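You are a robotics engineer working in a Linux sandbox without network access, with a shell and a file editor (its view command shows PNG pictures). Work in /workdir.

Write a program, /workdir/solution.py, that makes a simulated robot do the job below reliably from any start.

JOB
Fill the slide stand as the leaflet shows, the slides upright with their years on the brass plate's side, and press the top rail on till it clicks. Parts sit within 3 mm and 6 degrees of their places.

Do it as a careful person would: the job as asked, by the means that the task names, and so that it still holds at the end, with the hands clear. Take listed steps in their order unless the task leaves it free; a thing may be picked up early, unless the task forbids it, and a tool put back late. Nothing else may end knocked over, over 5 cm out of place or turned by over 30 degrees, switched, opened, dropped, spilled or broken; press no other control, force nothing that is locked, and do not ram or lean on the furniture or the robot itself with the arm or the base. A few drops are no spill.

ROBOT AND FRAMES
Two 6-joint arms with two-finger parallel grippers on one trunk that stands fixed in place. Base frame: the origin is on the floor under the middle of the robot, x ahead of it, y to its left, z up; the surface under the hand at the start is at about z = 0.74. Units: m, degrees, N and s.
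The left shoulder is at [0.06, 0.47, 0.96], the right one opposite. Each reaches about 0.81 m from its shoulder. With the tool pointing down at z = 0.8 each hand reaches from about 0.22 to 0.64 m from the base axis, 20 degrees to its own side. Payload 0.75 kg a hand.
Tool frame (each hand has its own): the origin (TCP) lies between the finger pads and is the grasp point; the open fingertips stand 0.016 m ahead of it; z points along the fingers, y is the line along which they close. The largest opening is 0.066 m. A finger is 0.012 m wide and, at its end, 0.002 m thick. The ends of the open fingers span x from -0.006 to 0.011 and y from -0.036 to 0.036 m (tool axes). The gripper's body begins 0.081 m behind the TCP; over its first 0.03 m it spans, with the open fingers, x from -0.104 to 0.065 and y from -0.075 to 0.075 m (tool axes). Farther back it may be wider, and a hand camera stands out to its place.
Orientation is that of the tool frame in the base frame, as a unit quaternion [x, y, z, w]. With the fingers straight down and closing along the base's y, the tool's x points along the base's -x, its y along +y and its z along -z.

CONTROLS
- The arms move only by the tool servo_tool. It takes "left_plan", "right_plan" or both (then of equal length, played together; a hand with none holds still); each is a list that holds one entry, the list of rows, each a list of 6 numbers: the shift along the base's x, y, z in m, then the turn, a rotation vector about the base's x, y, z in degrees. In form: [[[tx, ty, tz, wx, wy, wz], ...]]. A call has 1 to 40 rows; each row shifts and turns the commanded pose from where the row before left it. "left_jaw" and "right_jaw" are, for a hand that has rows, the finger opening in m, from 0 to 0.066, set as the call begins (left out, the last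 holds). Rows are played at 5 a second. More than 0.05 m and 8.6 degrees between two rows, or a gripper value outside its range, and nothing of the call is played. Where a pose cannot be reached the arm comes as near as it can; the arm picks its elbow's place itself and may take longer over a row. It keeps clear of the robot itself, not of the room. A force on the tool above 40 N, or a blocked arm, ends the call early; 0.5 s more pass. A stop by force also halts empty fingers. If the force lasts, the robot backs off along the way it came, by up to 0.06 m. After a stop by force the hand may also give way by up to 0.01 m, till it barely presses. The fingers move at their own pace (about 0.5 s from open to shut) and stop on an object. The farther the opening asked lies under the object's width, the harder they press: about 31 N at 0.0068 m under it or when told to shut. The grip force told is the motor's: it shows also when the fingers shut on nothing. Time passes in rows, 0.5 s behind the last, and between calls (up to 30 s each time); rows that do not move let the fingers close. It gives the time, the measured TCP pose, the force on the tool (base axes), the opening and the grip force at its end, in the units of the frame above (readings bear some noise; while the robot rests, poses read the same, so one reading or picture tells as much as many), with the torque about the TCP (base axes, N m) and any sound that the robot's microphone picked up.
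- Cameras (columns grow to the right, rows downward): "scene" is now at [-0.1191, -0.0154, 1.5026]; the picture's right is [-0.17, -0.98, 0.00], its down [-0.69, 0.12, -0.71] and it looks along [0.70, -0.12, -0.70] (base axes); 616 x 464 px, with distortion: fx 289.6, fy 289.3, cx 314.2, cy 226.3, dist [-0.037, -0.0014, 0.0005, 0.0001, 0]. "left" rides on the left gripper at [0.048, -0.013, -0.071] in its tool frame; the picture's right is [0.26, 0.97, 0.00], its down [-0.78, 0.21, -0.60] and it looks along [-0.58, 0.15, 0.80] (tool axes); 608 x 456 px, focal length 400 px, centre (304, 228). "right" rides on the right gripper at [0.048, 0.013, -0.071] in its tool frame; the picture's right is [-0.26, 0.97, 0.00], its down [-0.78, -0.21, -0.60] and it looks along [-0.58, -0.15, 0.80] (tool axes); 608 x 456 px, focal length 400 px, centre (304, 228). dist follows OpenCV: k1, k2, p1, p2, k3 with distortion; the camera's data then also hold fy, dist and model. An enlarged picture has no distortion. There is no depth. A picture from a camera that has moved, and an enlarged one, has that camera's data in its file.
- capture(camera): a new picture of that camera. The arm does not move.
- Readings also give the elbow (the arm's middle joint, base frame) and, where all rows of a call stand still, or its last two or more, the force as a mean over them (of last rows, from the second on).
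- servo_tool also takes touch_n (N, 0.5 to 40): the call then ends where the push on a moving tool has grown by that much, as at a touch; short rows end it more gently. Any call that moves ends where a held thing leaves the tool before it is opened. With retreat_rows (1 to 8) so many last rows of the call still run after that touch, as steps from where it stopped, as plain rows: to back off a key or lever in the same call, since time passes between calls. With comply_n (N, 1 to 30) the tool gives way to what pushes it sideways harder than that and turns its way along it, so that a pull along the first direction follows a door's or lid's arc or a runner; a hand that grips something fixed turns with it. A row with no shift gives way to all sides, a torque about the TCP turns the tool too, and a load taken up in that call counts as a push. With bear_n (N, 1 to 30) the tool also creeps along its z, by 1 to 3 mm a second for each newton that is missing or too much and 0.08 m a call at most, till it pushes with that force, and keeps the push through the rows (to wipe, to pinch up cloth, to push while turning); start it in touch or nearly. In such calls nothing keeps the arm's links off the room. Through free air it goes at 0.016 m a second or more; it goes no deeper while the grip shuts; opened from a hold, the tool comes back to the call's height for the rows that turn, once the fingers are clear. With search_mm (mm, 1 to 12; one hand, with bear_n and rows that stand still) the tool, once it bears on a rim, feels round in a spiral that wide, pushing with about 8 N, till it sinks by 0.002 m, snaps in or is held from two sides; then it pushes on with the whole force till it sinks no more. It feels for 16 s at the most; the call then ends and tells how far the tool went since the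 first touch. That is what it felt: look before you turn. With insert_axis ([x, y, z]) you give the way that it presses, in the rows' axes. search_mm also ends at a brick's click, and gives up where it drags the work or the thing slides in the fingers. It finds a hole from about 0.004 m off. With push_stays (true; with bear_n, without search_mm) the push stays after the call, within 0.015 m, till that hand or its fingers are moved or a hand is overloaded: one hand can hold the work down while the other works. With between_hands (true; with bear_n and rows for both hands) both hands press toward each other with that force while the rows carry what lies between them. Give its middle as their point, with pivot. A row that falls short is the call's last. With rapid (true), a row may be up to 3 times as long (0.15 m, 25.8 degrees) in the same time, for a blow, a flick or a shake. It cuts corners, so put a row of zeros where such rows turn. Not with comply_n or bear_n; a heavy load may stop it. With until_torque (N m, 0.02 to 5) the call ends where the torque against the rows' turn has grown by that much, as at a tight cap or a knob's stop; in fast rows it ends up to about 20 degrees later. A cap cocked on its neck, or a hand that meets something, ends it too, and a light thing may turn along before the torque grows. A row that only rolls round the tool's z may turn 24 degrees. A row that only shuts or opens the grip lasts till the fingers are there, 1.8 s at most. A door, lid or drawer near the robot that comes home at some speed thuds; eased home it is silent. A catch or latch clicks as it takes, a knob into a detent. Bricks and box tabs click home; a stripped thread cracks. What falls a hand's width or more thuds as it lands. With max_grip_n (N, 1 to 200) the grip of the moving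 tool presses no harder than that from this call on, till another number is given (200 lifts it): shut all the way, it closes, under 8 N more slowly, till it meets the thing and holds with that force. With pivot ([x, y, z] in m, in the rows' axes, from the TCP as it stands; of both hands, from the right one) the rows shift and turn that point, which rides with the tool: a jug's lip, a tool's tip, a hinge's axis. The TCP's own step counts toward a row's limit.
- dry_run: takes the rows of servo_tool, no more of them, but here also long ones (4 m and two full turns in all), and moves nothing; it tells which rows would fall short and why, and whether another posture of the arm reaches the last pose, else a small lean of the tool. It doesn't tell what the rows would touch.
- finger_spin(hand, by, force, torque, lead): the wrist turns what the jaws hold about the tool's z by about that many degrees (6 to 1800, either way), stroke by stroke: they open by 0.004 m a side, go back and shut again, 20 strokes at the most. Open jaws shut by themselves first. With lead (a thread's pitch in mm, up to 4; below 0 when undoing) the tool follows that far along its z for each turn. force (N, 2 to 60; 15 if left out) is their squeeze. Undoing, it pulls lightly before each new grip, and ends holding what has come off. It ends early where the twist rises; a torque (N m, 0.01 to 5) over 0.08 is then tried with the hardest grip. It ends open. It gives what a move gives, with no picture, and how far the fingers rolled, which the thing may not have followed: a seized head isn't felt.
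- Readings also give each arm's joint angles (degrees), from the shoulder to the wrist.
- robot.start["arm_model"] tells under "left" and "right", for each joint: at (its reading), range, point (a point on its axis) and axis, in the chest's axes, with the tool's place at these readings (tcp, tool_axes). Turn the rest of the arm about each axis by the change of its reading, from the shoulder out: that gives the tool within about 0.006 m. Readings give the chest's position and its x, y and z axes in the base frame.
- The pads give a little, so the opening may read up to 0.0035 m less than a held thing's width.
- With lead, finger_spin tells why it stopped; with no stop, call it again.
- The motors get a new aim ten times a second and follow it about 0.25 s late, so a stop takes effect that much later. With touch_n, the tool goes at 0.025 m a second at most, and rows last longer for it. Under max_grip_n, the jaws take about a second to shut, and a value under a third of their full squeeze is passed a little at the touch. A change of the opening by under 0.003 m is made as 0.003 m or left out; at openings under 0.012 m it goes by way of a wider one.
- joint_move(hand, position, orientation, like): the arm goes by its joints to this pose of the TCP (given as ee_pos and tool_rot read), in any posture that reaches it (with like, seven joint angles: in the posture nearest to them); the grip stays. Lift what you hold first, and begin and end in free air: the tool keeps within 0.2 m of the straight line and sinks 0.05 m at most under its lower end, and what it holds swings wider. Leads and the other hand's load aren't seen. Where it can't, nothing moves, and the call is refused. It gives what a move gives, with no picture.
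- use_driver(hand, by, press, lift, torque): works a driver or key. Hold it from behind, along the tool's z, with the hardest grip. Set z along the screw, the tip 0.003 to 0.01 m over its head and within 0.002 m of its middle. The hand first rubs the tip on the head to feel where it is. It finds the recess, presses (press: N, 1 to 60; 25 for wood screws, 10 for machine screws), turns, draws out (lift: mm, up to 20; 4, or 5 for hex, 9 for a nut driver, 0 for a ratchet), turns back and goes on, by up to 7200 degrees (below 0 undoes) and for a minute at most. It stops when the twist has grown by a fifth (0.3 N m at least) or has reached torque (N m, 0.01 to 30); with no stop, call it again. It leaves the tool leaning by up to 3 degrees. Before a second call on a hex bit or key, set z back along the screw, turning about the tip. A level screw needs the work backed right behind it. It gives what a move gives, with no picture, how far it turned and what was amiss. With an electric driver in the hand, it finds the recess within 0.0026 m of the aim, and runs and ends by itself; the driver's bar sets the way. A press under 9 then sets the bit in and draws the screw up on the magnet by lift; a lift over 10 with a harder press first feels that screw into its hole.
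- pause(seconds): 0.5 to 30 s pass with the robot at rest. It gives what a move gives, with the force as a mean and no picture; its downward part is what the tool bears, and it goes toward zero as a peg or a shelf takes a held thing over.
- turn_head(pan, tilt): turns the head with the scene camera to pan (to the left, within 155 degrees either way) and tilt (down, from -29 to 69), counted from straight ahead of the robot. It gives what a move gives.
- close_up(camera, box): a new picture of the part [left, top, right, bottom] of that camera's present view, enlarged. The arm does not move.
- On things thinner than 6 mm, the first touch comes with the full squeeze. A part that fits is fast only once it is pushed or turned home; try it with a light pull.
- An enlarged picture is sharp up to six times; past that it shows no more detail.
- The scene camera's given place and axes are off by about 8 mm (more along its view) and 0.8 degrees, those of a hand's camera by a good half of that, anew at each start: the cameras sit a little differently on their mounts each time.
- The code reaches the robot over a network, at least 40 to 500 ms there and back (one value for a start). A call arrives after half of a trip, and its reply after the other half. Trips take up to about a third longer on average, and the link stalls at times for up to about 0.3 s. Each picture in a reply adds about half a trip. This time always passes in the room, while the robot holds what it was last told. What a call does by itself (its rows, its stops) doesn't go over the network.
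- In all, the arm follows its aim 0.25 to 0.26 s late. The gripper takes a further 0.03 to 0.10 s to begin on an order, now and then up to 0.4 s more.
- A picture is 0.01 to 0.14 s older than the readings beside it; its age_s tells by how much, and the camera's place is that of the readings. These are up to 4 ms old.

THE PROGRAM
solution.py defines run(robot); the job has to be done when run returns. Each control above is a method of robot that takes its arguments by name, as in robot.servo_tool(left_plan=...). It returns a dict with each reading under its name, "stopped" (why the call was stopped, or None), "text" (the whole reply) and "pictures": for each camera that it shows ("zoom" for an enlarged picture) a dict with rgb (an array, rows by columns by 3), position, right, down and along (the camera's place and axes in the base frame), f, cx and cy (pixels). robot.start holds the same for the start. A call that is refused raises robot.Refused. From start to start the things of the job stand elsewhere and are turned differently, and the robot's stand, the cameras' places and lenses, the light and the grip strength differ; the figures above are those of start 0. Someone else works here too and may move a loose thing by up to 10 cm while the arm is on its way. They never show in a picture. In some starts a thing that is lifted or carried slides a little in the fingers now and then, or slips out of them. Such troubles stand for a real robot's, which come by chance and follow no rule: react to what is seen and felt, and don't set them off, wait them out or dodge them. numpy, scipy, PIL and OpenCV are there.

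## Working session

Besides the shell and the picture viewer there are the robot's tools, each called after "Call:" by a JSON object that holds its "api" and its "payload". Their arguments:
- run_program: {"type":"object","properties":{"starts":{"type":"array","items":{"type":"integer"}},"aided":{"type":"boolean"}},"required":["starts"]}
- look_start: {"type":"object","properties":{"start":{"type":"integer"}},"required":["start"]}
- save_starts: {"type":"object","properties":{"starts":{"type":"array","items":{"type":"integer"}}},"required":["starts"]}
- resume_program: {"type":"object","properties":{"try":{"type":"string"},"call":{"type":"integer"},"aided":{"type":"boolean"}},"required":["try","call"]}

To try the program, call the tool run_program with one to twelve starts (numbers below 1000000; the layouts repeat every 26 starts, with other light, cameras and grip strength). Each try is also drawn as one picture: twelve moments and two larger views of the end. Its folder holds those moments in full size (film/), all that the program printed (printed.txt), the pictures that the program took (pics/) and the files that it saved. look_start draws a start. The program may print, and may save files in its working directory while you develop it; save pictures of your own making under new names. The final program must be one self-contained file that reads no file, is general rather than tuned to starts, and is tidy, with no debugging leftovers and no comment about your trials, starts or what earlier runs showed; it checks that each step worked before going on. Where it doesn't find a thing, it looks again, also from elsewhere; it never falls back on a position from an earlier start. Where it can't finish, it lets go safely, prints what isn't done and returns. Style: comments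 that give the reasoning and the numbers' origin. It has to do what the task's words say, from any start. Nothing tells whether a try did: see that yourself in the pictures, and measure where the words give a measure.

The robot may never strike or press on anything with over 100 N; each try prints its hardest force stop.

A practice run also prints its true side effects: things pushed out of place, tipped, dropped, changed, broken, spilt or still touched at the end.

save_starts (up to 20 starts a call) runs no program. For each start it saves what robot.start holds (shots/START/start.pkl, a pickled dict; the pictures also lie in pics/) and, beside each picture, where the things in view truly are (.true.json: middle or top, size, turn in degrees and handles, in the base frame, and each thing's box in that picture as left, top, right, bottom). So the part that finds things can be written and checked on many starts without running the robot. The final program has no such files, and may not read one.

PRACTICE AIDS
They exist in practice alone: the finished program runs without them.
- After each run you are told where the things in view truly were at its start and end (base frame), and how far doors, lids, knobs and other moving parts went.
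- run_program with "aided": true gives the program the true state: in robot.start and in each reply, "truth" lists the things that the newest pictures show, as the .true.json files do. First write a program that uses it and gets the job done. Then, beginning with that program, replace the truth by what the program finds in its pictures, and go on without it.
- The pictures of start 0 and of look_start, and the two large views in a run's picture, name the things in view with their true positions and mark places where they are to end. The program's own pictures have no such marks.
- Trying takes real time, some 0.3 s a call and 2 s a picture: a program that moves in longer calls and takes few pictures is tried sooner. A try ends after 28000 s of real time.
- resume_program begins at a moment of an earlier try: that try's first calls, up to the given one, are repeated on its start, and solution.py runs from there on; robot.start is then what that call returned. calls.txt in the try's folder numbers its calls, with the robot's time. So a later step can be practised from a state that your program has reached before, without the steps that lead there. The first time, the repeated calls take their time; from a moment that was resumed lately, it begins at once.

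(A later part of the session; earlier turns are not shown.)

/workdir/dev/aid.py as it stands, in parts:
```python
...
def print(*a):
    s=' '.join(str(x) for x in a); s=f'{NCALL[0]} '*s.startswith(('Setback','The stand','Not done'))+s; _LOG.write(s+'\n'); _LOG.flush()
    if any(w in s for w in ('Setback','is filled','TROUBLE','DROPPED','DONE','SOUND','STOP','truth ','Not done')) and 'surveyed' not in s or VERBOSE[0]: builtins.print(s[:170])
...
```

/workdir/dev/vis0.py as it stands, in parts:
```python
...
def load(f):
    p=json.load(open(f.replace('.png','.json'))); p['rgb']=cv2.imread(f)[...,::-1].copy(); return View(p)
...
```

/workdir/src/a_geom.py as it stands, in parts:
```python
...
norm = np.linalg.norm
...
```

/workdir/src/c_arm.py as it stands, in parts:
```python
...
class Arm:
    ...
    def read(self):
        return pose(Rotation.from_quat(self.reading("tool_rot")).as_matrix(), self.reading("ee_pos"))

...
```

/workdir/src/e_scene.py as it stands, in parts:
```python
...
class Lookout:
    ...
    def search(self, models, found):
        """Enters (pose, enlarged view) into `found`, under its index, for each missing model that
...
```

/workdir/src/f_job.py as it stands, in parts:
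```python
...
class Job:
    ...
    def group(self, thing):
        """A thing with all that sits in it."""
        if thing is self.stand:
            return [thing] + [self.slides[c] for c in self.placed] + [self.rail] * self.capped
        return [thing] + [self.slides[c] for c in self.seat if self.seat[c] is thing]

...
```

```bash
cd /workdir; cat dev/aid.py dev/e8.py dev/e13.py dev/sim.py dev/ov.py dev/build.py dev/ed.py; cat dev/layouts.py
```

```text
import pickle, time
np.set_printoptions(precision=4,suppress=True,linewidth=170)
def mmdeg(d): return np.r_[d[:3]*1e3,np.degrees(d[3:])].round(1)
TRUTH={}
def take_truth(r):
    for t in r.get('truth') or []:
        n=t['name']
        if 'framed' in n: n=n.split()[0]
        elif n=='slide stand': n='stand'
        elif n=='top rail': n='rail'
        else: continue
        TRUTH[n]=t
_call=Link.call
NCALL=[0]
def call(self,control,**a):
    r=_call(self,control,**a); take_truth(r); NCALL[0]+=1
    with open('texts.txt','a') as f: f.write(f'--- {NCALL[0]} {control} '+str({k:(len(v[0]) if k.endswith('plan') else v) for k,v in a.items()})+'\n'+r['text']+'\n')
    if control not in('capture','close_up'):
        t=r['text'].lower()
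        for w in ('thud','click','sound','crack','heard'):
            if w in t: print('   SOUND',NCALL[0],[l for l in t.split('\n') if w in l][0][:200]); break
        if r['stopped']: print('   STOP',NCALL[0],r['stopped'][:200])
    return r
Link.call=call
NOV=[0]
def overlay(v,things,others=(),tag=''):
    im=(255*(v.rgb/255.)**(1/1.3)).astype(np.uint8)[...,::-1].copy()
    P,N,S=outline(v,things,others,step=3.0); U=v.project(P)
    for u in U[v.shows(U)].round().astype(int): im[u[1],u[0]]=(0,255,0)
    cv2.putText(im,f'{NOV[0]} c{NCALL[0]} {tag}',(4,16),0,0.5,(0,0,255),1)
    cv2.imwrite(f'ov_{NOV[0]:03d}.png',im); NOV[0]+=1
def true_survey(job):
    job.link.call('capture',camera='scene'); T=TRUTH
    job.stand.T=on_table(*T['stand']['centre'][:2],T['stand']['yaw'])
    job.rail.T=on_table(*T['rail']['centre'][:2],T['rail']['yaw'])
    job.holders=[]; job.seat={}
    for h,cs in (('left',('blue','purple','yellow')),('right',('white','red','green'))):
        p=(np.array(T[cs[2]]['centre'])+(np.array(T[cs[0]]['centre'])+T[cs[1]]['centre'])/2)/2
        H=Thing('holder',HOLDER,on_table(*p[:2],T[cs[0]]['yaw']),HOLDER_BULK); job.holders.append(H)
        for c,S in zip(cs,SEATS): job.slides[c].T=H.T@S; job.seat[c]=H
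def trace(tag,*a):
    if tag in ('lies','passing'): return
    if isinstance(a[0],View):
        v,f=a[:2]; moved=[Thing(t.name,t.parts,f.motion@t.T) for t in f.things]
        print(f'{NCALL[0]:3d} ov{NOV[0]} {tag} {f.things[0].name} {f.share:.2f}/{f.points}',mmdeg(f.d)); overlay(v,moved,f.others,tag)
    elif tag=='surveyed':
        j=a[0]; print(f'{NCALL[0]:3d} surveyed',*[f'{t.name} {t.T[:2,3].round(3)} {yaw_of(t.T):.0f}' for t in j.obstacles()],'| truth',*[f"{n} {np.round(TRUTH[n]['centre'][:2],3)} {TRUTH[n]['yaw']:.0f}" for n in ('stand','rail') if n in TRUTH])
    elif tag=='shove':
        th,arm,G,path,steps=a; print(f'{NCALL[0]:3d} shove',th.name,arm.side,'x',G[0,3].round(3),'z-axis',G[:3,2].round(2),'y-axis',G[:3,1].round(2),f'{steps}/{len(path)}',path[0][:2,3],round(yaw_of(path[0])),'->',path[steps-1][:2,3],round(yaw_of(path[steps-1])))
    else:
        print(f'{NCALL[0]:3d}',tag,*[x.side if isinstance(x,Arm) else mmdeg(x) if np.shape(x)==(6,) else (x[:3,3].round(3),x[:3,2].round(2)) if np.shape(x)==(4,4) else np.round(x,3) if isinstance(x,float) else x for x in a])
def show(a,tag=''):
    print(NCALL[0],tag,'t',a.link.now['time_s'],'true',a.true[:3,3],'read-cmd',mmdeg(gap(a.read,a.command)),'F',a.reading('force'),'w',a.reading('width'),a.reading('finger_force'))
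def tr(link,*names):
    link.call('capture',camera='scene')
    for n in names: t=TRUTH[n]; print('   truth',n,t['centre'],t['yaw'],t.get('tilt'))


def save_state(job,name):
    st=dict(stand=job.stand.T,rail=job.rail.T,origin=job.origin,holders=[h.T for h in job.holders],placed=job.placed,capped=job.capped,
        seat={c:job.holders.index(h) for c,h in job.seat.items()},slides={c:s.T for c,s in job.slides.items()},
        head=job.head.cast,level=job.head.level,
        arms=[{**{k:v for k,v in a.__dict__.items() if k not in('link','load')},'load':a.load and a.load.name} for a in job.arms],ncall=NCALL[0])
    pickle.dump(st,open(name,'wb'))
def load_state(robot,name):
    st=pickle.load(open(name,'rb')); job=Job.__new__(Job); link=Link(robot)
    _init=Arm.__init__; Arm.__init__=lambda a,l,s:a.__dict__.update(link=l,side=s); Job.__init__(job,robot); Arm.__init__=_init
    job.stand.T=st['stand']; job.rail.T=st.get('rail'); job.origin=st['origin']; job.placed=st.get('placed',list(COLOURS)); job.capped=st.get('capped',False)
    job.holders=[Thing('holder',HOLDER,T,HOLDER_BULK) for T in st['holders']]
    job.seat={c:job.holders[i] for c,i in st.get('seat',{}).items()}
    for c in COLOURS: job.slides[c].T=st['slides'][c] if 'slides' in st else job.stand.T@SLOT[c]
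    for a,d in zip(job.arms,st['arms']):
        a.__dict__.update(d); n=d.get('load','rail' if a.side==st.get('side') else None); a.load=n and {**job.slides,'rail':job.rail}[n]
    NCALL[0]=st.get('ncall',0); job.plate_found=True; job.in_doubt=False
    job.head=Lookout(job.link); job.head.cast=st['head']; job.head.level=st['level']; job.head.levelled=True; job.head.full.T=st['level']@job.head.full.T
    return job


import builtins
_LOG=open('log.txt','w')
def print(*a):
    s=' '.join(str(x) for x in a); s=f'{NCALL[0]} '*s.startswith(('Setback','The stand','Not done'))+s; _LOG.write(s+'\n'); _LOG.flush()
    if any(w in s for w in ('Setback','is filled','TROUBLE','DROPPED','DONE','SOUND','STOP','truth ','Not done')) and 'surveyed' not in s or VERBOSE[0]: builtins.print(s[:170])
VERBOSE=[False]
_persist=Job.persist
def persist(job,*a,**k):
    r=_persist(job,*a,**k)
    if job.holders: save_state(job,f'state_{NCALL[0]}.pkl')
    return r
Job.persist=persist
_run=run
def run(robot):
    take_truth(robot.start); _run(robot); print('DONE calls',NCALL[0],'cpu',round(time.process_time()))
_trace=trace
JOB=[None]; COUNT=[0]
def trace(tag,*a):
    if tag=='passing':
        for arm in a: show(arm,'passing '+arm.side)
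        j=JOB[0]; j.head.zoom(lattice((0.25,0.5),(-0.12,0.12),[0.97])); print('   rail',TRUTH['rail']['centre'],TRUTH['rail']['yaw'],TRUTH['rail']['tilt'])
    elif tag=='lies':
        arm,v,rail=a; COUNT[0]+=1
        pickle.dump(dict(rgb=v.rgb.astype(np.uint8),light=v.light.astype(np.float16),free=v.free,camT=v.T,f=v.f,centre=v.centre,T=rail.T,tag='top',truth=TRUTH.get('rail')),open(f'rv_{NCALL[0]}.pkl','wb'))
        print('   truth',arm.side,'width',arm.reading('width'),TRUTH['rail']['tilt'],'hollow',_hollow(v,rail))
    else: _trace(tag,*a)
_hollow=shows_hollow
def shows_hollow(v,r): return COUNT[0]<2 or _hollow(v,r)
def run(robot):
    take_truth(robot.start); job=JOB[0]=Job(robot)
    job.persist(job.bring_stand,'red'); job.rail.parts=FALLEN_RAIL
    job.persist(job.fetch_rail,tries=6); job.stand_down(); print('DONE')
"""Kinematic stand-in: checks the planning of all layouts without the simulator."""
import sys,os
os.environ['OMP_NUM_THREADS']=os.environ['OPENBLAS_NUM_THREADS']='1'
exec(open('dv.py').read())
VERB='-v' in sys.argv; SHAKE=int(([a[2:] for a in sys.argv if a.startswith('-d')] or [0])[0])
_print=print
exec(open('aid.py').read().replace("Link.call=call","").replace("open('log.txt','w')","open('/dev/null','w')")); print=_print
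class R:
    def __init__(s,n): s.start=start(n); s.n=n
class Good:
    share=1; d=np.zeros(6); motion=np.eye(4)
    def good(s,*a): return True
def fake(job):
    L=job.link; L.now=dict(L.now)
    def setp(a,T): L.now[a.side+'_ee_pos']=T[:3,3]; L.now[a.side+'_tool_rot']=Rotation.from_matrix(T[:3,:3]).as_quat()
    def play(a,readings,jaw=None,touching=False,**o):
        NCALL[0]+=1
        for T in readings:
            U=tool_pose(a.side,joints(a.side,T)); job.worst=max(job.worst,norm(gap(U,T)[:3]) if T[2,3]<0.93 else 0)
        if readings: setp(a,U); a.aim=a.read
        if jaw is not None: L.now[a.side+'_width']=jaw
    Arm.play=play; Arm.look=lambda a:None; Arm.feel_table=lambda a:None; Arm.press=lambda a,f:True
    Arm.grip=lambda a,j:SIDE if j>0.04 else 0.0163
    Job.sight=lambda *a,**k:None
    Job.survey=lambda s:[a.park() for a in s.arms]
    def drag(s,arm,thing,path,G):
        if thing is s.stand and s.origin is None: s.origin=thing.T
        job.legs.append(thing.name[0]+str(len(path))); arm.play(list(path@G)); s.relocate(thing,path[-1]); s.let_go(arm)
    Job.drag=drag; Job.sits=lambda *a:True
    Job.sight_slide=lambda s,arm,target,*a:gap(inv(target)@arm.true@arm.held,np.eye(4))
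    def sight_rail(s,w):
        point=carry(s.stand.T@CAP,[0,0,0]); side=90*np.sign(SHOULDER[w.side][1]); arm=s.other(w)
        poses, room = s.vantages(w, point, side + np.arange(-70, 71, 10), (0.37, 0.4, 0.34), (24, 32, 18))
        a, b = max(((a, a + apart) for apart in range(3, 8) for a in range(15 - apart)),key=lambda ends: (room[ends[0]:ends[1] + 1].min(), ends[1] - ends[0], -abs(sum(ends) - 14)))
        P=poses[[a,b,(a+b)//2]]
        way=np.array(swing(w.side,w.home,P[2])+swing(w.side,P[2],P[0])+swing(w.side,P[2],P[1])); job.legs.append(f'({a},{b}) way {hand_clearance(way,arm.true).min():.3f}')
        job.note=f'cap {arm.side[0]} lean {180-lean_of(arm.true):.0f} slack {slack(arm.side,arm.true):.3f} watcher {[round(float(w.slack(p)),3) for p in P]} apart {hand_clearance(np.array(P),arm.true).min():.3f} sep {abs(wrap(yaw_of(P[0])-yaw_of(P[1]))):.0f}'
        s.rail.T=arm.true@arm.held
        return gap(inv(same_way(s.stand.T@CAP,s.rail.T))@s.rail.T,np.eye(4))
    Job.sight_rail=sight_rail
fit_near=lambda *a:Good(); year_contrast=lambda *a:1.; colour_match=lambda *a:1.
_tr=trace
trace=lambda t,*a: None if a[0] is None or not VERB else _tr(t,*a)
def one(n):
    t0=time.time(); job=Job(R(n)); job.worst=0; job.legs=[]; job.note=''; fake(job); job.survey()
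    for k,(c,y) in layout(n).items(): TRUTH[k]=dict(centre=c,yaw=y)
    job.link.call=lambda *a,**k:None
    true_survey(job)
    if SHAKE:
        rng=np.random.default_rng(n+100*SHAKE)
        for _ in range(200):
            a=rng.uniform(0,7); T=shift(*rng.uniform(.05,.1)*np.array([np.cos(a),np.sin(a)]))@job.stand.T
            pts=carry(T,rim(.12,.045,0.005))
            if clearance(np.eye(4),pts,job.obstacles(job.stand))>0.01 and pts[:,0].min()>0.2 and pts[:,0].max()<0.74: job.stand.T=T; break
    home=job.stand.T
    try:
        for c in COLOURS: job.fill(c)
        w=job.stand.T; job.cap(); job.legs.append('|'); job.put_back()
        return f"{n} ok {' '.join(job.legs)} {w[:2,3].round(2)} {yaw_of(w):.0f} clip {job.worst:.3f} {job.note} {time.time()-t0:.0f}s"
    except Trouble as e: return f'{n} TROUBLE {e} {job.legs}'
if __name__=='__main__':
    import multiprocessing as mp
    with mp.Pool(os.cpu_count()) as p:
        for r in p.imap(one,[int(a) for a in sys.argv[1:] if a.isdigit()] or range(26)): print(r)
import sys,glob
from sheet import sheet
run=sys.argv[1]; o=dict(a.split('=') for a in sys.argv[2:] if '=' in a); ids=[a for a in sys.argv[2:] if '=' not in a]
d=glob.glob(f'/workdir/runs/{run}*')[0]
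fs=sorted(glob.glob(d+'/**/ov_*.png',recursive=True)); num=lambda f:int(f[-7:-4])
if ids:
    keep=[]
    for a in ids:
        lo,hi=(a.split('-')+[a])[:2]; keep+=[f for f in fs if int(lo)<=num(f)<=int(hi)]
    fs=keep
sheet(fs,'/workdir/pics/s.png',int(o.get('c',3)),float(o.get('s',1)),float(o.get('g',1)))
import sys,glob
fs=sorted(glob.glob('/workdir/src/[a-z]_*.py'))
if len(sys.argv)>1 and sys.argv[1].startswith('upto='): fs=[f for f in fs if f.split('/')[-1][0]<=sys.argv[1][5]]; sys.argv.pop(1)
open('/workdir/solution.py','w').write(''.join(open(f).read() for f in fs)+''.join('\n\n'+open('/workdir/dev/'+a).read() for a in sys.argv[1:]))
def sub(f,a,b):
    f='/workdir/src/'+f; s=open(f).read(); assert s.count(a)>=1,(f,a); open(f,'w').write(s.replace(a,b))
def between(f,a,b,new):
    f='/workdir/src/'+f; s=open(f).read(); i=s.index(a); j=s.index(b,i) if b else len(s); open(f,'w').write(s[:i]+new+s[j:])
import json, numpy as np
def layout(s):
    T={}
    for c in ['scene','left','right']:
        for t in json.load(open(f'/workdir/shots/{s%26}/pics/000_{c}.true.json'))['things']:
            n=t['name']
            if 'framed' in n: n=n.split()[0]
            elif n=='slide stand': n='stand'
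            elif n=='top rail': n='rail'
            else: continue
            T[n]=(np.array(t['centre']),t['yaw'])
    for h,(a,b,c) in dict(HL=('yellow','blue','purple'),HR=('green','white','red')).items():
        p=(T[a][0]+(T[b][0]+T[c][0])/2)/2; p[2]=0.749
        T[h]=(p,T[a][1])
    return T
```

```bash
cd /workdir; ls runs/031_start21; grep -n "STOP\|Setback" runs/031_start*/log.txt; grep -n -B14 -A6 "STOP" runs/031_start21/log.txt | cut -c1-250
```

```text
calls.txt
film
film.png
log.txt
ov_000.png
ov_001.png
ov_002.png
ov_003.png
ov_004.png
ov_005.png
ov_006.png
ov_007.png
ov_008.png
ov_009.png
ov_010.png
ov_011.png
ov_012.png
ov_013.png
ov_014.png
ov_015.png
ov_016.png
ov_017.png
ov_018.png
ov_019.png
ov_020.png
ov_021.png
ov_022.png
ov_023.png
ov_024.png
ov_025.png
ov_026.png
ov_027.png
ov_028.png
ov_029.png
ov_030.png
ov_031.png
ov_032.png
ov_033.png
ov_034.png
ov_035.png
ov_036.png
ov_037.png
ov_038.png
ov_039.png
ov_040.png
ov_041.png
ov_042.png
ov_043.png
ov_044.png
ov_045.png
ov_046.png
ov_047.png
ov_048.png
ov_049.png
ov_050.png
ov_051.png
ov_052.png
ov_053.png
ov_054.png
pics
printed.txt
rv_111.pkl
rv_152.pkl
rv_192.pkl
rv_232.pkl
rv_278.pkl
solution.py
texts.txt
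runs/031_start12/log.txt:18:30 Setback: the stand is not where it was.
runs/031_start12/log.txt:26:38 Setback: the stand is not where it was.
runs/031_start13/log.txt:22:   STOP 44 stopped in row 6 (left hand): the held thing left the tool; the commanded pose is now the measured one
runs/031_start13/log.txt:23:44 Setback: the rail slipped out of the fingers.
runs/031_start21/log.txt:110:   STOP 255 stopped in row 1 (left hand): the force on the tool passed its limit at 40 N (the readings are from after the stop); the commanded pose is now the measured one
runs/031_start21/log.txt:111:255 Setback: the left arm was stopped: stopped in row 1 (left hand): the force on the tool passed its limit at 40 N (the readings are from after the stop); the commanded pose is now the measured one.
runs/031_start5/log.txt:20:40 Setback: the stand is not where it was.
96-219 ov46 survey rail 0.87/91 [ -9.  -11.9 -11.   -0.5  -0.1   2. ]
97-219 surveyed stand [0.342 0.05 ] 3 holder [ 0.571 -0.28 ] -125 holder [0.521 0.226] -63 rail [ 0.355 -0.309] 106 | truth stand [0.334 0.057] 3 rail [ 0.346 -0.305] 106
98-219 cap right (array([-0.003,  0.   ,  0.019]), array([ 0.5 ,  0.  , -0.87]))
99-221 ov47 locate rail 0.86/37 [12.1 11.1 -1.2  0.  -1.8  1. ]
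100-223 ov48 locate rail 0.90/60 [ 0.8 -1.2  1.6  0.  -0.5  0.3]
101-230 felt 3.46
102-232 hollow 0.162
103-   truth right width 0.0177 89 hollow False
104-235 passing right t 415.7 true [ 0.3471 -0.0029  0.9763] read-cmd [ 0.  -1.5  0.5 -0.4  0.4  0.4] F [-9.6, -7.9, -1.5] w 0.0177 32.9
105-235 passing left t 415.7 true [0.2706 0.0456 1.0143] read-cmd [-3.4  3.3  0.8  0.7  0.6 -0.5] F [-4.7, 6.9, -0.5] w 0.0657 0.1
106-   rail [0.345, 0.012, 0.975] 179.0 44
107-238 passing right t 419.4 true [ 0.3473 -0.0026  0.9765] read-cmd [ 0.2 -1.2  0.7 -0.4  0.4  0.5] F [-7.5, -7.1, -0.5] w 0.0177 33.0
108-238 passing left t 419.4 true [0.2697 0.0031 0.9722] read-cmd [-3.7  1.9  0.9  0.3  0.5 -0.7] F [-2.5, 6.6, 0.5] w 0.0174 32.9
109-   rail [0.345, 0.012, 0.975] 180.0 43
110:   STOP 255 stopped in row 1 (left hand): the force on the tool passed its limit at 40 N (the readings are from after the stop); the commanded pose is now the measured one
111-255 Setback: the left arm was stopped: stopped in row 1 (left hand): the force on the tool passed its limit at 40 N (the readings are from after the stop); the commanded pose is now the measured one.
112-260 ov49 survey stand 0.75/304 [ 7.8  3.  -9.8  0.1  2.1 -1. ]
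113-261 ov50 survey holder 0.78/139 [ -2.3 -14.7  -2.1  -0.    0.3  -9.1]
114-262 ov51 survey holder 0.69/134 [-1.  -4.  -4.6 -0.4 -0.1  5.2]
115-263 ov52 survey rail 0.88/91 [ 7.9 -1.3 -4.1  0.2  0.9  2.9]
116-263 surveyed stand [0.345 0.051] 3 holder [ 0.571 -0.28 ] -125 holder [0.521 0.226] -63 rail [0.345 0.325] 75 | truth stand [0.334 0.057] 3 rail [0.339 0.334] 75
```

```bash
cd /workdir; awk '/^--- 240 /,/^--- 258 /' runs/031_start21/texts.txt | grep -v "right_\|chest\|head\|elbow\|joint" | cut -c1-260
```

```text
time_s: 421.9
left_ee_pos: [0.2625, 0.0085, 0.9705]
left_tool_rot: [0.926, 0.021, 0.001, 0.376]
left_force: [-2.0, 3.2, 2.3]
left_mean force: [-2.67, 4.62, 1.21]
left_wrist_torque: [0.12, 0.15, -0.13]
left_width: 0.0174
left_finger_force: 32.7
time_s: 423.6
left_ee_pos: [0.2626, 0.0084, 0.9705]
left_tool_rot: [0.926, 0.021, 0.001, 0.376]
left_force: [-1.9, 4.5, 1.7]
left_wrist_torque: [0.14, 0.14, -0.18]
left_width: 0.0174
left_finger_force: 33.3
time_s: 432.2
left_ee_pos: [0.2629, 0.0081, 0.9704]
left_tool_rot: [0.926, 0.022, 0.001, 0.376]
left_force: [-1.2, 2.9, 1.1]
left_wrist_torque: [0.07, 0.12, -0.08]
left_width: 0.0174
left_finger_force: 33.2
time_s: 433.1
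left_ee_pos: [0.2629, 0.008, 0.9704]
left_tool_rot: [0.926, 0.022, 0.001, 0.376]
left_force: [-1.4, 2.6, 0.8]
left_mean force: [-1.49, 2.57, 0.66]
left_wrist_torque: [0.08, 0.11, -0.12]
left_width: 0.0174
left_finger_force: 33.0
--- 244 servo_tool {'left_plan': 40}
time_s: 441.7
left_ee_pos: [0.3779, 0.3556, 0.9658]
left_tool_rot: [-0.349, 0.936, -0.042, -0.004]
left_force: [9.5, -3.5, 0.1]
left_wrist_torque: [-0.11, -0.3, 0.05]
left_width: 0.0174
left_finger_force: 32.6
--- 245 servo_tool {'left_plan': 14}
time_s: 445.1
left_ee_pos: [0.3641, 0.4136, 0.7813]
left_tool_rot: [-0.624, 0.781, 0.018, -0.009]
left_force: [2.3, 1.5, 3.6]
left_wrist_torque: [0.03, 0.23, 0.08]
left_width: 0.0174
left_finger_force: 32.5
--- 246 servo_tool {'left_plan': 3}
time_s: 446.4
left_ee_pos: [0.3622, 0.4141, 0.7781]
left_tool_rot: [-0.624, 0.781, 0.019, -0.01]
left_force: [1.6, -0.7, 4.6]
left_wrist_torque: [0.05, 0.3, 0.05]
left_width: 0.0174
left_finger_force: 32.9
--- 247 servo_tool {'left_plan': 3}
time_s: 447.6
left_ee_pos: [0.3623, 0.4139, 0.7727]
left_tool_rot: [-0.624, 0.781, 0.019, -0.01]
left_force: [0.8, -0.4, 4.6]
left_wrist_torque: [0.05, 0.31, 0.06]
left_width: 0.0174
left_finger_force: 33.5
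--- 248 servo_tool {'left_plan': 3}
time_s: 448.9
left_ee_pos: [0.3622, 0.4139, 0.7691]
left_tool_rot: [-0.623, 0.782, 0.02, -0.01]
left_force: [0.8, 0.3, 4.4]
left_wrist_torque: [0.05, 0.3, 0.03]
left_width: 0.0174
left_finger_force: 33.2
--- 249 servo_tool {'left_plan': 3}
time_s: 450.1
left_ee_pos: [0.3624, 0.4141, 0.765]
left_tool_rot: [-0.623, 0.782, 0.02, -0.01]
left_force: [0.7, -0.1, 4.2]
left_wrist_torque: [0.06, 0.32, 0.05]
left_width: 0.0174
left_finger_force: 33.1
--- 250 servo_tool {'left_plan': 3}
time_s: 451.4
left_ee_pos: [0.3622, 0.4142, 0.7607]
left_tool_rot: [-0.623, 0.782, 0.019, -0.01]
left_force: [0.5, 0.3, 4.9]
left_wrist_torque: [0.1, 0.32, 0.07]
left_width: 0.0174
left_finger_force: 33.3
--- 251 servo_tool {'left_plan': 3}
time_s: 452.6
left_ee_pos: [0.3612, 0.4142, 0.7568]
left_tool_rot: [-0.623, 0.782, 0.021, -0.011]
left_force: [-2.2, -0.3, 4.3]
left_wrist_torque: [0.03, 0.27, 0.05]
left_width: 0.0174
left_finger_force: 33.2
--- 252 servo_tool {'left_plan': 3}
time_s: 453.8
left_ee_pos: [0.3614, 0.4143, 0.7565]
left_tool_rot: [-0.622, 0.782, 0.022, -0.01]
left_force: [-5.7, 1.3, 18.3]
left_wrist_torque: [-0.13, 0.24, 0.07]
left_width: 0.0174
left_finger_force: 32.8
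--- 253 servo_tool {'left_plan': 3}
time_s: 455.1
left_ee_pos: [0.3616, 0.4144, 0.7563]
left_tool_rot: [-0.622, 0.783, 0.021, -0.01]
left_force: [-14.0, 2.1, 31.0]
left_wrist_torque: [-0.26, 0.12, 0.04]
left_width: 0.0174
left_finger_force: 33.0
--- 254 servo_tool {'left_plan': 2}
time_s: 456.1
left_ee_pos: [0.3613, 0.4142, 0.7566]
left_tool_rot: [-0.62, 0.784, 0.023, -0.009]
left_force: [0.0, 0.4, 1.4]
left_wrist_torque: [-0.16, -0.35, -0.01]
left_width: 0.0174
left_finger_force: 33.1
--- 255 servo_tool {'left_plan': 3, 'left_jaw': 0.045}
time_s: 457.1
left_ee_pos: [0.3573, 0.4158, 0.7574]
left_tool_rot: [-0.618, 0.785, 0.027, -0.012]
left_force: [1.3, 0.2, 0.3]
left_mean force: [-2.39, 1.2, 2.04]
left_wrist_torque: [0.09, 0.16, -0.07]
left_width: 0.035
left_finger_force: 0.1
stops so far: 1, the hardest at 40 N
stopped in row 1 (left hand): the force on the tool passed its limit at 40 N (the readings are from after the stop); the commanded pose is now the measured one
--- 256 servo_tool {'left_plan': 3, 'left_jaw': 0.047}
time_s: 458.3
left_ee_pos: [0.3568, 0.4161, 0.7575]
left_tool_rot: [-0.617, 0.786, 0.028, -0.012]
left_force: [-3.1, 1.6, 6.3]
left_mean force: [-3.34, 1.21, 6.42]
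left_wrist_torque: [-0.16, -0.06, -0.02]
left_width: 0.0462
left_finger_force: 0.0
stops so far: 1, the hardest at 40 N
--- 257 servo_tool {'left_plan': 5}
time_s: 460.1
left_ee_pos: [0.3608, 0.4145, 0.812]
left_tool_rot: [-0.62, 0.784, 0.028, -0.014]
left_force: [2.2, -0.5, -7.7]
left_wrist_torque: [0.03, -0.04, -0.05]
left_width: 0.0471
left_finger_force: 0.0
stops so far: 1, the hardest at 40 N
--- 258 servo_tool {'left_plan': 17}
```

```bash
cd /workdir; sed -n 1,40p runs/031_start12/log.txt | cut -c1-230; echo; sed -n 1,30p runs/031_start5/log.txt | cut -c1-230
```

```text
  8 ov0 survey stand 0.79/534 [  2.9 -18.5 -16.3   0.1  -0.1   1.7]
  9 ov1 survey holder 0.81/198 [ 15.5  -6.6 -16.4   0.2   0.    4.4]
 10 ov2 survey holder 0.81/193 [-13.6 -15.4 -17.    0.1  -0.1  -2.6]
 11 ov3 survey rail 0.94/114 [  5.1 -18.  -17.5   0.1  -0.1  -0.1]
 11 plate -1.0 11.459 0.005
 11 surveyed stand [0.388 0.036] 86 holder [0.576 0.232] -120 holder [ 0.617 -0.232] -71 rail [ 0.563 -0.024] 76 | truth stand [0.379 0.036] 85 rail [ 0.553 -0.026] 75
 11 shove stand left x 0.033 z-axis [ 0.  0. -1.] y-axis [0. 1. 0.] 7/7 [0.3882 0.0362] 86 -> [0.2982 0.0062] 93
 13 ov4 locate stand 0.89/151 [-29.1 -20.3  -0.   -1.3   0.7  -4.3]
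 15 ov5 locate stand 0.91/242 [-14.2 -17.7  -0.5   0.   -0.   -0.7]
 19 dragged [0.319 0.016] 96
 25 ov6 survey stand 0.78/561 [-0.3 -8.8 -0.3  0.   0.1  1.7]
 26 ov7 survey holder 0.81/198 [ 3.5  2.6 -0.2  0.1 -0.   4.4]
 27 ov8 survey holder 0.80/192 [-0.3 -1.5 -0.8 -0.1  0.  -2.5]
 28 ov9 survey rail 0.94/114 [-3.1 -5.5 -1.3  0.1 -0.2  0. ]
 28 surveyed stand [ 0.365 -0.024] 94 holder [0.576 0.232] -120 holder [ 0.617 -0.231] -71 rail [ 0.563 -0.024] 76 | truth stand [ 0.355 -0.024] 93 rail [ 0.553 -0.026] 75
 28 shove stand left x 0.03 z-axis [-0.26  0.   -0.97] y-axis [-0. -1.  0.] 11/11 [ 0.3646 -0.024 ] 94 -> [0.3646 0.086 ] 19
 30 ov10 locate stand 0.48/174 [13.5 37.7 -0.8 -0.6 -3.7 -0.4]
30 Setback: the stand is not where it was.
 33 ov11 survey stand 0.78/561 [-0.3 -8.7 -0.3  0.   0.1  1.7]
 34 ov12 survey holder 0.79/198 [ 3.8  2.5 -0.4  0.   0.   4.4]
 35 ov13 survey holder 0.80/192 [-0.3 -1.5 -0.8 -0.2  0.  -2.5]
 36 ov14 survey rail 0.94/114 [-3.1 -5.5 -1.3  0.1 -0.2  0.1]
 36 surveyed stand [ 0.365 -0.024] 94 holder [0.576 0.232] -120 holder [ 0.617 -0.231] -70 rail [ 0.563 -0.024] 76 | truth stand [ 0.355 -0.024] 93 rail [ 0.553 -0.026] 75
 36 shove stand left x 0.03 z-axis [-0.26  0.   -0.97] y-axis [-0. -1.  0.] 11/11 [ 0.3646 -0.024 ] 94 -> [0.3646 0.086 ] 19
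 38 ov15 locate stand 0.94/170 [32.5 41.5  0.8 -0.7 -0.1  2.5]
38 Setback: the stand is not where it was.
 41 ov16 survey stand 0.78/561 [-0.3 -8.8 -0.3  0.   0.1  1.7]
 42 ov17 survey holder 0.82/198 [ 3.6  2.5 -0.3  0.  -0.   4.4]
 43 ov18 survey holder 0.78/192 [-0.3 -1.5 -0.7 -0.2  0.  -2.5]
 44 ov19 survey rail 0.94/114 [-3.1 -5.5 -1.3  0.1 -0.2  0. ]
 44 surveyed stand [ 0.365 -0.024] 94 holder [0.576 0.232] -120 holder [ 0.617 -0.231] -70 rail [ 0.563 -0.024] 76 | truth stand [ 0.355 -0.024] 93 rail [ 0.553 -0.026] 75
 44 shove stand left x 0.033 z-axis [ 0.  0. -1.] y-axis [0. 1. 0.] 5/5 [ 0.3646 -0.024 ] 94 -> [0.3046 0.006 ] 94
 46 ov20 locate stand 0.80/210 [-2.6 12.3 -2.3 -1.1  1.1 -2.7]
 48 ov21 locate stand 0.74/265 [-0.  -0.1  0.8  0.1  0.  -0. ]
 51 dragged [0.318 0.014] 96
 57 ov22 survey stand 0.85/497 [  0.1 -11.   -0.4  -0.4   0.1   0.1]
 58 ov23 survey holder 0.81/198 [ 3.6  2.6 -0.2  0.   0.   4.4]
 59 ov24 survey holder 0.78/192 [-0.3 -1.5 -0.8 -0.1  0.  -2.5]
 60 ov25 survey rail 0.94/114 [-3.1 -5.5 -1.3  0.1 -0.2  0.1]
 60 surveyed stand [0.319 0.013] 96 holder [0.576 0.232] -120 holder [ 0.617 -0.231] -71 rail [ 0.563 -0.024] 76 | truth stand [0.308 0.014] 96 rail [ 0.553 -0.026] 75

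  8 ov0 survey stand 0.98/429 [ 12.9 -15.1 -17.8   0.4   0.    2.6]
  9 ov1 survey holder 0.83/151 [ -1.6 -12.3 -12.6   1.1   0.1  -4.1]
 10 ov2 survey holder 0.78/140 [  5.  -13.   -7.9   0.1   0.9  -4.1]
 11 ov3 survey rail 0.99/103 [  1.2 -14.1 -14.    0.1   0.   -1. ]
 11 plate 1.0 8.512 0.001
 11 surveyed stand [ 0.556 -0.021] 47 holder [ 0.523 -0.28 ] -104 holder [0.587 0.234] -58 rail [0.387 0.196] 103 | truth stand [ 0.549 -0.02 ] 46 rail [0.383 0.199] 103
 11 shove rail left x -0.003 z-axis [ 0.  0. -1.] y-axis [-0. -1.  0.] 6/6 [0.3868 0.1958] 103 -> [0.3868 0.2708] 141
 13 ov4 locate rail 1.00/51 [-0.1  7.1 -1.1  0.   1.   3.1]
 15 ov5 locate rail 0.96/81 [-2.5 -2.6 -3.7 -0.1  0.9  0.1]
 24 felt 5.537
 27 dragged [0.384 0.27 ] 140
 33 ov6 survey stand 0.96/451 [ 4.9 -7.3 -4.9 -0.5 -0.  -1.3]
 34 ov7 survey holder 0.86/148 [-0.8  0.8 -0.6 -0.   0.4 -4. ]
 35 ov8 survey holder 0.76/140 [ -3.6 -13.9  -2.   -0.6   0.1  -3.9]
 36 ov9 survey rail 0.97/105 [ -6.2 -10.2  -5.2  -0.1  -0.1  -3.4]
 36 surveyed stand [ 0.556 -0.021] 47 holder [ 0.523 -0.28 ] -104 holder [0.587 0.234] -58 rail [0.38  0.267] 141 | truth stand [ 0.549 -0.02 ] 46 rail [0.376 0.27 ] 140
 36 shove stand left x 0.03 z-axis [-0.   -0.71 -0.71] y-axis [ 1. -0.  0.] 13/13 [ 0.5563 -0.0211] 47 -> [0.3763 0.1139] -13
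 38 ov10 locate stand 0.89/134 [ 6.6  4.1  3.5  1.2  2.5 -1.1]
 40 ov11 locate stand 0.67/267 [-11.2 -60.    0.8  -0.5   0.1  -2. ]
40 Setback: the stand is not where it was.
 45 ov12 survey stand 0.97/451 [ 6.5 -7.6 -4.  -0.5 -0.1  2. ]
 46 ov13 survey holder 0.85/148 [-0.8  0.7 -0.7 -0.   0.4 -4. ]
 47 ov14 survey holder 0.79/140 [ -3.2 -14.1  -2.4  -0.6   0.1  -3.9]
 48 ov15 survey rail 0.98/105 [ -6.3 -10.2  -5.2  -0.   -0.1  -3.4]
 48 surveyed stand [ 0.594 -0.073] 46 holder [ 0.523 -0.28 ] -104 holder [0.587 0.234] -58 rail [0.38  0.267] 141 | truth stand [ 0.586 -0.071] 46 rail [0.376 0.27 ] 140
 48 shove stand right x -0.092 z-axis [ 0.5   0.   -0.87] y-axis [0. 1. 0.] 8/15 [ 0.5942 -0.0725] 46 -> [0.4892 0.0175] -6
 50 ov16 locate stand 0.94/208 [-4.1  0.6  5.1  6.  -3.7 -4.7]
 52 ov17 locate stand 0.88/229 [-0.5 -4.9  2.8 -0.5  0.  -1.3]
 55 dragged [0.491 0.011] -6
 61 ov18 survey stand 0.95/266 [-7.8  0.6 -4.1  0.3  0.4 -1.4]
```

```bash
cd /workdir; cat > dev/t33.py <<'E'
import pickle,glob,numpy as np
np.set_printoptions(precision=1,suppress=True,linewidth=200)
for d in sorted(glob.glob('/workdir/runs/02[23]_*')):
    fs=sorted(glob.glob(d+'/state_*.pkl'),key=lambda f:int(f.split('_')[-1][:-4]))
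    if not fs: continue
    st=pickle.load(open(fs[-1],'rb'))
    out=[]
    for a in st['arms']:
        E=np.array([e for _,e in a['errors']])
        if len(E): out.append(f"{a['side']} n{len(E)} med {1e3*np.median(np.linalg.norm(E[:,:3],axis=1)):.0f} top {np.sort(1e3*np.linalg.norm(E[:,:3],axis=1))[::-1][:4]} deg {np.degrees(np.linalg.norm(E[:,3:],axis=1)).max():.1f}")
    print(d.split('/')[-1],*out)
E
python3 dev/t33.py
```

```text
022_start109 left n27 med 10 top [12.7 11.6 11.5 11.4] deg 4.2 right n33 med 16 top [26.8 26.5 24.9 23.6] deg 9.0
022_start111 left n30 med 9 top [20.8 14.2 10.5 10.3] deg 5.7 right n26 med 16 top [24.8 24.2 23.1 21.3] deg 5.1
022_start112 left n25 med 8 top [14.1 14.1 13.7 13. ] deg 8.6 right n35 med 10 top [21.8 19.7 15.  14.7] deg 5.5
022_start113 left n31 med 5 top [8.7 8.1 8.  7.2] deg 3.8 right n31 med 7 top [13.4 13.3 13.1 12.7] deg 4.8
022_start114 left n24 med 6 top [6.6 6.6 6.5 6.4] deg 2.0 right n33 med 6 top [34.8 22.2 22.1 21.6] deg 2.7
022_start115 left n32 med 17 top [20.6 19.9 19.3 19.2] deg 3.1 right n26 med 19 top [22.4 22.1 21.5 21.3] deg 6.8
022_start116 left n31 med 15 top [23.3 18.5 18.4 15.7] deg 3.9 right n64 med 10 top [22.3 18.7 18.2 12.4] deg 1.1
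022_start21 left n33 med 17 top [19.2 17.6 17.6 17.3] deg 7.7 right n26 med 13 top [16.4 16.3 16.2 16.2] deg 3.7
023_start117 left n25 med 4 top [6.4 6.  6.  5.9] deg 4.4 right n29 med 9 top [13.1 11.4 11.4 11.1] deg 4.1
023_start118 left n21 med 10 top [15.7 15.6 15.5 12.6] deg 5.4 right n43 med 13 top [52.7 19.5 14.9 14.6] deg 5.6
023_start119 left n27 med 9 top [13.1 12.9 12.8 10.6] deg 1.7 right n28 med 14 top [23.8 15.3 14.5 14.5] deg 5.3
023_start120 left n30 med 14 top [18.8 18.5 18.3 18.2] deg 3.2 right n21 med 11 top [14.5 14.3 13.8 12.9] deg 2.3
023_start121 left n27 med 7 top [10.7 10.4 10.2  9.7] deg 3.4 right n30 med 7 top [11.7 11.4 10.8 10. ] deg 4.8
023_start122 left n31 med 13 top [16.6 16.4 16.  15.7] deg 7.7 right n30 med 13 top [24.3 23.  22.4 14. ] deg 7.4
023_start123 left n30 med 3 top [5.4 5.4 5.3 4.3] deg 3.1 right n28 med 8 top [10.  10.  10.   9.9] deg 4.3
023_start124 left n26 med 7 top [12.7 11.5  8.6  8.5] deg 2.3 right n29 med 11 top [15.2 14.  13.7 13.5] deg 2.7
023_start125 left n35 med 31 top [39.8 38.7 38.6 38.3] deg 2.7 right n27 med 37 top [40.7 39.7 39.6 38.3] deg 3.5
023_start126 left n44 med 24 top [28.2 28.2 28.1 27.6] deg 2.5 right n39 med 18 top [22.7 22.5 20.6 19.7] deg 4.1
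023_start127 left n20 med 15 top [20.1 19.9 19.2 19.1] deg 3.1 right n30 med 18 top [23.2 22.6 18.8 18.4] deg 3.5
023_start128 left n26 med 22 top [28.5 27.3 25.8 25.7] deg 10.2 right n30 med 14 top [19.6 19.5 18.8 18.5] deg 5.2
```

```bash
cd /workdir; cat > dev/t34.py <<'E'
import glob,re,numpy as np
np.set_printoptions(precision=1,suppress=True,linewidth=200)
# feel_down sequences: runs of consecutive short servo calls that step down by about 4 mm
for d in sorted(glob.glob('/workdir/runs/0[23][0-9]_*'))[-22:]:
    try: blocks=open(d+'/texts.txt').read().split('--- ')[1:]
    except FileNotFoundError: continue
    seq=[];side=None
    for b in blocks:
        m=re.match(r"(\d+) servo_tool \{'(left|right)_plan': ([23])\}",b)
        if m:
            s=m.group(2); z=float(re.search(s+r"_ee_pos: \[.*, (.*)\]",b).group(1)); f=float(re.search(s+r"_force: \[.*, (.*)\]",b).group(1))
            seq.append((z,f))
        else:
            if len(seq)>3 and seq[-1][0]<0.78:
                a=np.array(seq); print(d[-11:],'dz',1e3*np.diff(a[:,0]),'F',a[:,1]-a[0,1])
            seq=[]
E
python3 dev/t34.py | cut -c1-200 | tail -50
```

```text
/030_start5 dz [-3.5 -4.1 -3.7 -3.9 -0.1 -0.1] F [  0.    0.4   0.5   0.1   1.7  10.  -12.6]
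/030_start5 dz [-3.8 -3.5 -4.3 -4.2 -3.7 -4.4 -3.9 -2.3 -0.2  0.5] F [ 0.  -0.1  0.  -0.3  0.   0.6 -0.6  1.1  9.1 19.7 -9.4]
/030_start5 dz [-3.4 -4.1 -3.7 -3.7 -0.2  0.8] F [  0.   -0.3  -0.2   0.5   5.4  15.3 -13.7]
/030_start5 dz [-4.2 -3.9 -3.6 -4.  -4.9 -4.1 -2.4  0.   0.1] F [ 0.  -0.2  0.1  0.3 -0.7  0.3  0.2  5.4 12.2 -3.6]
/030_start5 dz [-3.7 -3.6 -5.2 -3.9 -1.4  0.   2.8] F [ 0.  -0.5 -0.8 -0.4 -0.4  9.1 16.8 -9.5]
/030_start5 dz [-3.9 -3.7 -4.4 -4.5 -2.9 -5.5 -2.9 -0.2  0.4] F [ 0.   0.6  0.3 -0.8  1.   0.5  0.9  2.4  9.7 -6.1]
/030_start5 dz [-3.6 -3.8 -1.6 -0.1  3.4] F [ 0.   0.7 -0.6  7.  15.1 -8.8]
/030_start5 dz [-3.7 -4.3 -4.6 -3.6 -3.7 -0.2  0.6] F [ 0.  -0.4 -0.5  0.2 -0.1  0.7  8.4 -6.9]
031_start12 dz [-3.7 -4.6 -9.3 -0.8 -4.5 -3.8 -0.2 -0.2] F [ 0.   0.4  0.2  0.5 -0.2  0.7  1.8  4.1  9.6]
031_start12 dz [-3.8 -3.3 -4.4 -2.8 -4.1 -2.2  0. ] F [ 0.   0.5 -0.1 -0.5  0.3  0.   1.5  5.9]
031_start12 dz [-3.9 -3.6 -3.8 -4.1 -4.3 -3.2 -0.2  0.3] F [ 0.  -0.3 -0.3  0.  -0.6  0.6  2.1 12.2 -4.5]
031_start12 dz [-3.9 -3.5 -3.4 -5.3 -0.1 -0.2  2.8] F [  0.    0.1  -0.9   0.8   2.6  13.7  22.8 -11.1]
031_start12 dz [-3.4 -5.1 -4.1 -2.4 -0.7  0.3] F [ 0.   0.5  1.1  0.4  3.9 12.2 -3.5]
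031_start12 dz [-4.  -5.1 -3.5 -4.8 -1.5 -0.3  0.8] F [  0.   -1.7  -0.9  -1.5  -1.8   3.5  12.6 -14.1]
031_start12 dz [-4.1 -3.2 -4.5 -3.8 -2.7 -0.4  0.6] F [ 0.   0.5  0.3  0.3  0.5  6.  14.2 -4.3]
031_start12 dz [-3.8 -3.7 -4.1 -3.  -0.2  2.9] F [  0.    0.4   0.5   0.7   4.2  18.  -10.5]
031_start12 dz [-4.4 -2.9 -5.6 -1.3 -1.3  0.2] F [ 0.   0.6  1.2  0.3  6.7 15.1 -3.6]
031_start12 dz [-3.4 -5.2 -4.2 -4.2 -3.5 -2.8 -0.2  0.6] F [  0.    1.1  -0.2   0.5   0.3   0.9   6.   13.7 -11. ]
031_start12 dz [-4.6 -3.8 -2.6 -4.1 -4.4 -4.3 -2.4 -0.1  0.2] F [ 0.   1.1  0.   0.4  1.   0.6  0.   7.5 15.6 -3.9]
031_start13 dz [-4.  -4.  -4.6 -3.5 -5.3 -0.3  0.   1.4] F [  0.   -1.1  -0.7  -0.1  -1.8  -0.3   8.3  17.3 -12.5]
031_start13 dz [-3.3 -3.8 -3.8 -4.2 -1.5 -0.1  1.3] F [  0.    1.4   2.2   1.9   1.5   9.7  19.5 -10.9]
031_start13 dz [-4.2 -4.4 -3.9 -3.8 -1.1 -1.2  0.1] F [ 0.  -1.   0.1 -0.5 -0.8  4.6  8.7 -4.2]
031_start13 dz [-4.7 -5.3 -4.  -4.6 -6.3 -0.9 -0.1] F [ 0.   0.1  0.3  0.4  0.8 -1.   4.6 10. ]
031_start13 dz [-6.  -2.9 -3.6 -3.7 -2.1 -0.2] F [0.  0.4 1.5 0.4 1.7 3.7 6.7]
031_start13 dz [-4.5 -3.8 -4.1 -3.3 -3.8 -0.2  0. ] F [ 0.  -0.5  0.4  0.6  1.4  2.8  7.3 -2.9]
031_start13 dz [-1.3 -6.6 -4.6 -3.4 -4.1 -2.8 -0.2 -0.3] F [ 0.   2.   0.5  1.3  1.5  2.4  4.9  9.4 14.1]
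031_start13 dz [-3.7 -3.9 -4.4 -2.9 -2.5  0.2  2. ] F [ 0.   1.9  1.8  2.4  1.4  0.7  7.5 -8.6]
031_start13 dz [-1.6 -4.2 -2.8 -4.3 -6.1  0.8 -4.8 -1.5 -0.1  0.2] F [ 0.   0.8  0.1 -1.   0.7  1.8  0.2  0.8  2.6  4.4 -6.6]
031_start21 dz [-5.  -4.7 -5.7 -4.  -3.5  0.   0.1  0. ] F [  0.    0.4   0.1   0.1  -0.6   1.6   7.4   9.2 -11.6]
031_start21 dz [-4.9 -6.5 -3.9 -3.8 -5.1 -0.1 -0.1  0.1] F [  0.    0.5   0.2  -0.2   0.1   1.4   5.6   9.8 -11.8]
031_start21 dz [-2.6 -3.4 -2.2 -3.3 -5.5  0.  -0.1] F [  0.    0.5   0.7  -0.5   0.3   4.6   7.5 -13.4]
031_start21 dz [-4.5 -3.8 -3.3 -4.2 -2.2  0.  -0.1] F [ 0.   0.  -0.2  1.9  1.7  6.3 18.  -4. ]
031_start21 dz [-4.3 -2.2 -3.6 -2.8 -0.2  0.5] F [  0.    0.6   0.    0.7   2.9   8.2 -12.2]
031_start21 dz [-3.8 -3.8 -3.9 -3.8 -4.  -1.   0.2] F [ 0.   0.3 -0.4  0.6 -0.1  1.8 13.2 -4.3]
031_start21 dz [-3.  -4.1 -3.3 -3.1 -0.2  0.6] F [  0.   -1.3  -0.6  -0.8   5.5  23.9 -14.8]
031_start21 dz [-4.2 -3.5 -3.9 -1.1 -0.8 -0.2] F [ 0.   1.6  1.4  1.5  8.9 12.5 -2.8]
031_start21 dz [-2.4 -4.  -4.1 -3.2 -0.2  0.1] F [  0.    0.2  -0.4  -0.1   3.8  19.1 -12.4]
031_start21 dz [-5.4 -3.6 -4.1 -4.3 -3.9 -0.3 -0.2  0.3] F [ 0.   0.  -0.2 -0.4  0.3 -0.3 13.7 26.4 -3.2]
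031_start21 dz [-3.6 -3.7 -4.1 -4.1 -3.7 -1.6  0.   1.4] F [  0.   -1.5  -1.   -0.9  -0.1  -0.6  13.1  24.7 -13.7]
031_start21 dz [-3.7 -5.3 -3.2 -4.7 -4.5 -3.7 -0.4 -0.3  0.1] F [ 0.   0.7  0.3  0.5  0.5  0.9  2.4 15.4 26.4  2.8]
/031_start5 dz [-4.2 -3.6 -3.6 -3.8 -1.4 -0.1] F [ 0.   0.  -0.2  0.7  0.4  8.9 18.3]
/031_start5 dz [-5.2 -3.8 -2.7 -3.9 -1.2 -0.1  2.8] F [ 0.   1.   2.   1.   0.8 12.4 24.1 -9.7]
/031_start5 dz [-3.5 -2.5 -4.7 -3.8 -4.6 -3.4 -0.4 -0.1  1. ] F [ 0.   1.   0.6  0.3  1.2  1.5  0.3  8.7 14.5 -3.6]
/031_start5 dz [-3.1 -5.  -3.4 -5.3 -3.5 -4.1 -4.6 -0.2 -0.2] F [ 0.   0.  -0.2  0.8  0.7  0.3  0.2  0.4  9.8 17.6]
/031_start5 dz [-4.6 -4.6 -2.5 -0.1  0.1] F [  0.    0.7   1.4   1.7   7.9 -11.4]
/031_start5 dz [-3.5 -4.1 -3.5 -4.2 -2.2 -4.4 -0.5  0.8] F [ 0.   1.1  0.2 -0.3  0.1  3.   2.3 11.8 -4.8]
/031_start5 dz [-2.  -5.1 -2.1 -1.5  0.5] F [  0.    0.1   1.4   1.1   7.3 -11.2]
/031_start5 dz [-3.9 -4.  -4.5 -3.4 -4.1 -3.7 -1.1 -0.1  0.4] F [ 0.   1.1  0.1  0.7  0.9  0.4  0.8  9.2 17.1 -3.9]
/031_start5 dz [-3.3 -1.5 -6.1 -3.5 -4.  -0.9  0.   0.1] F [  0.   -1.2  -0.7  -0.5  -0.4  -1.3   2.4   9.1 -14.7]
/031_start5 dz [-4.6 -3.4 -4.4 -3.1  1.5 -7.  -3.6 -1.9 -0.8  0.4] F [ 0.   0.4  0.7  0.8  0.9 -0.1  1.4  1.4  3.4  6.3 -5.6]
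```

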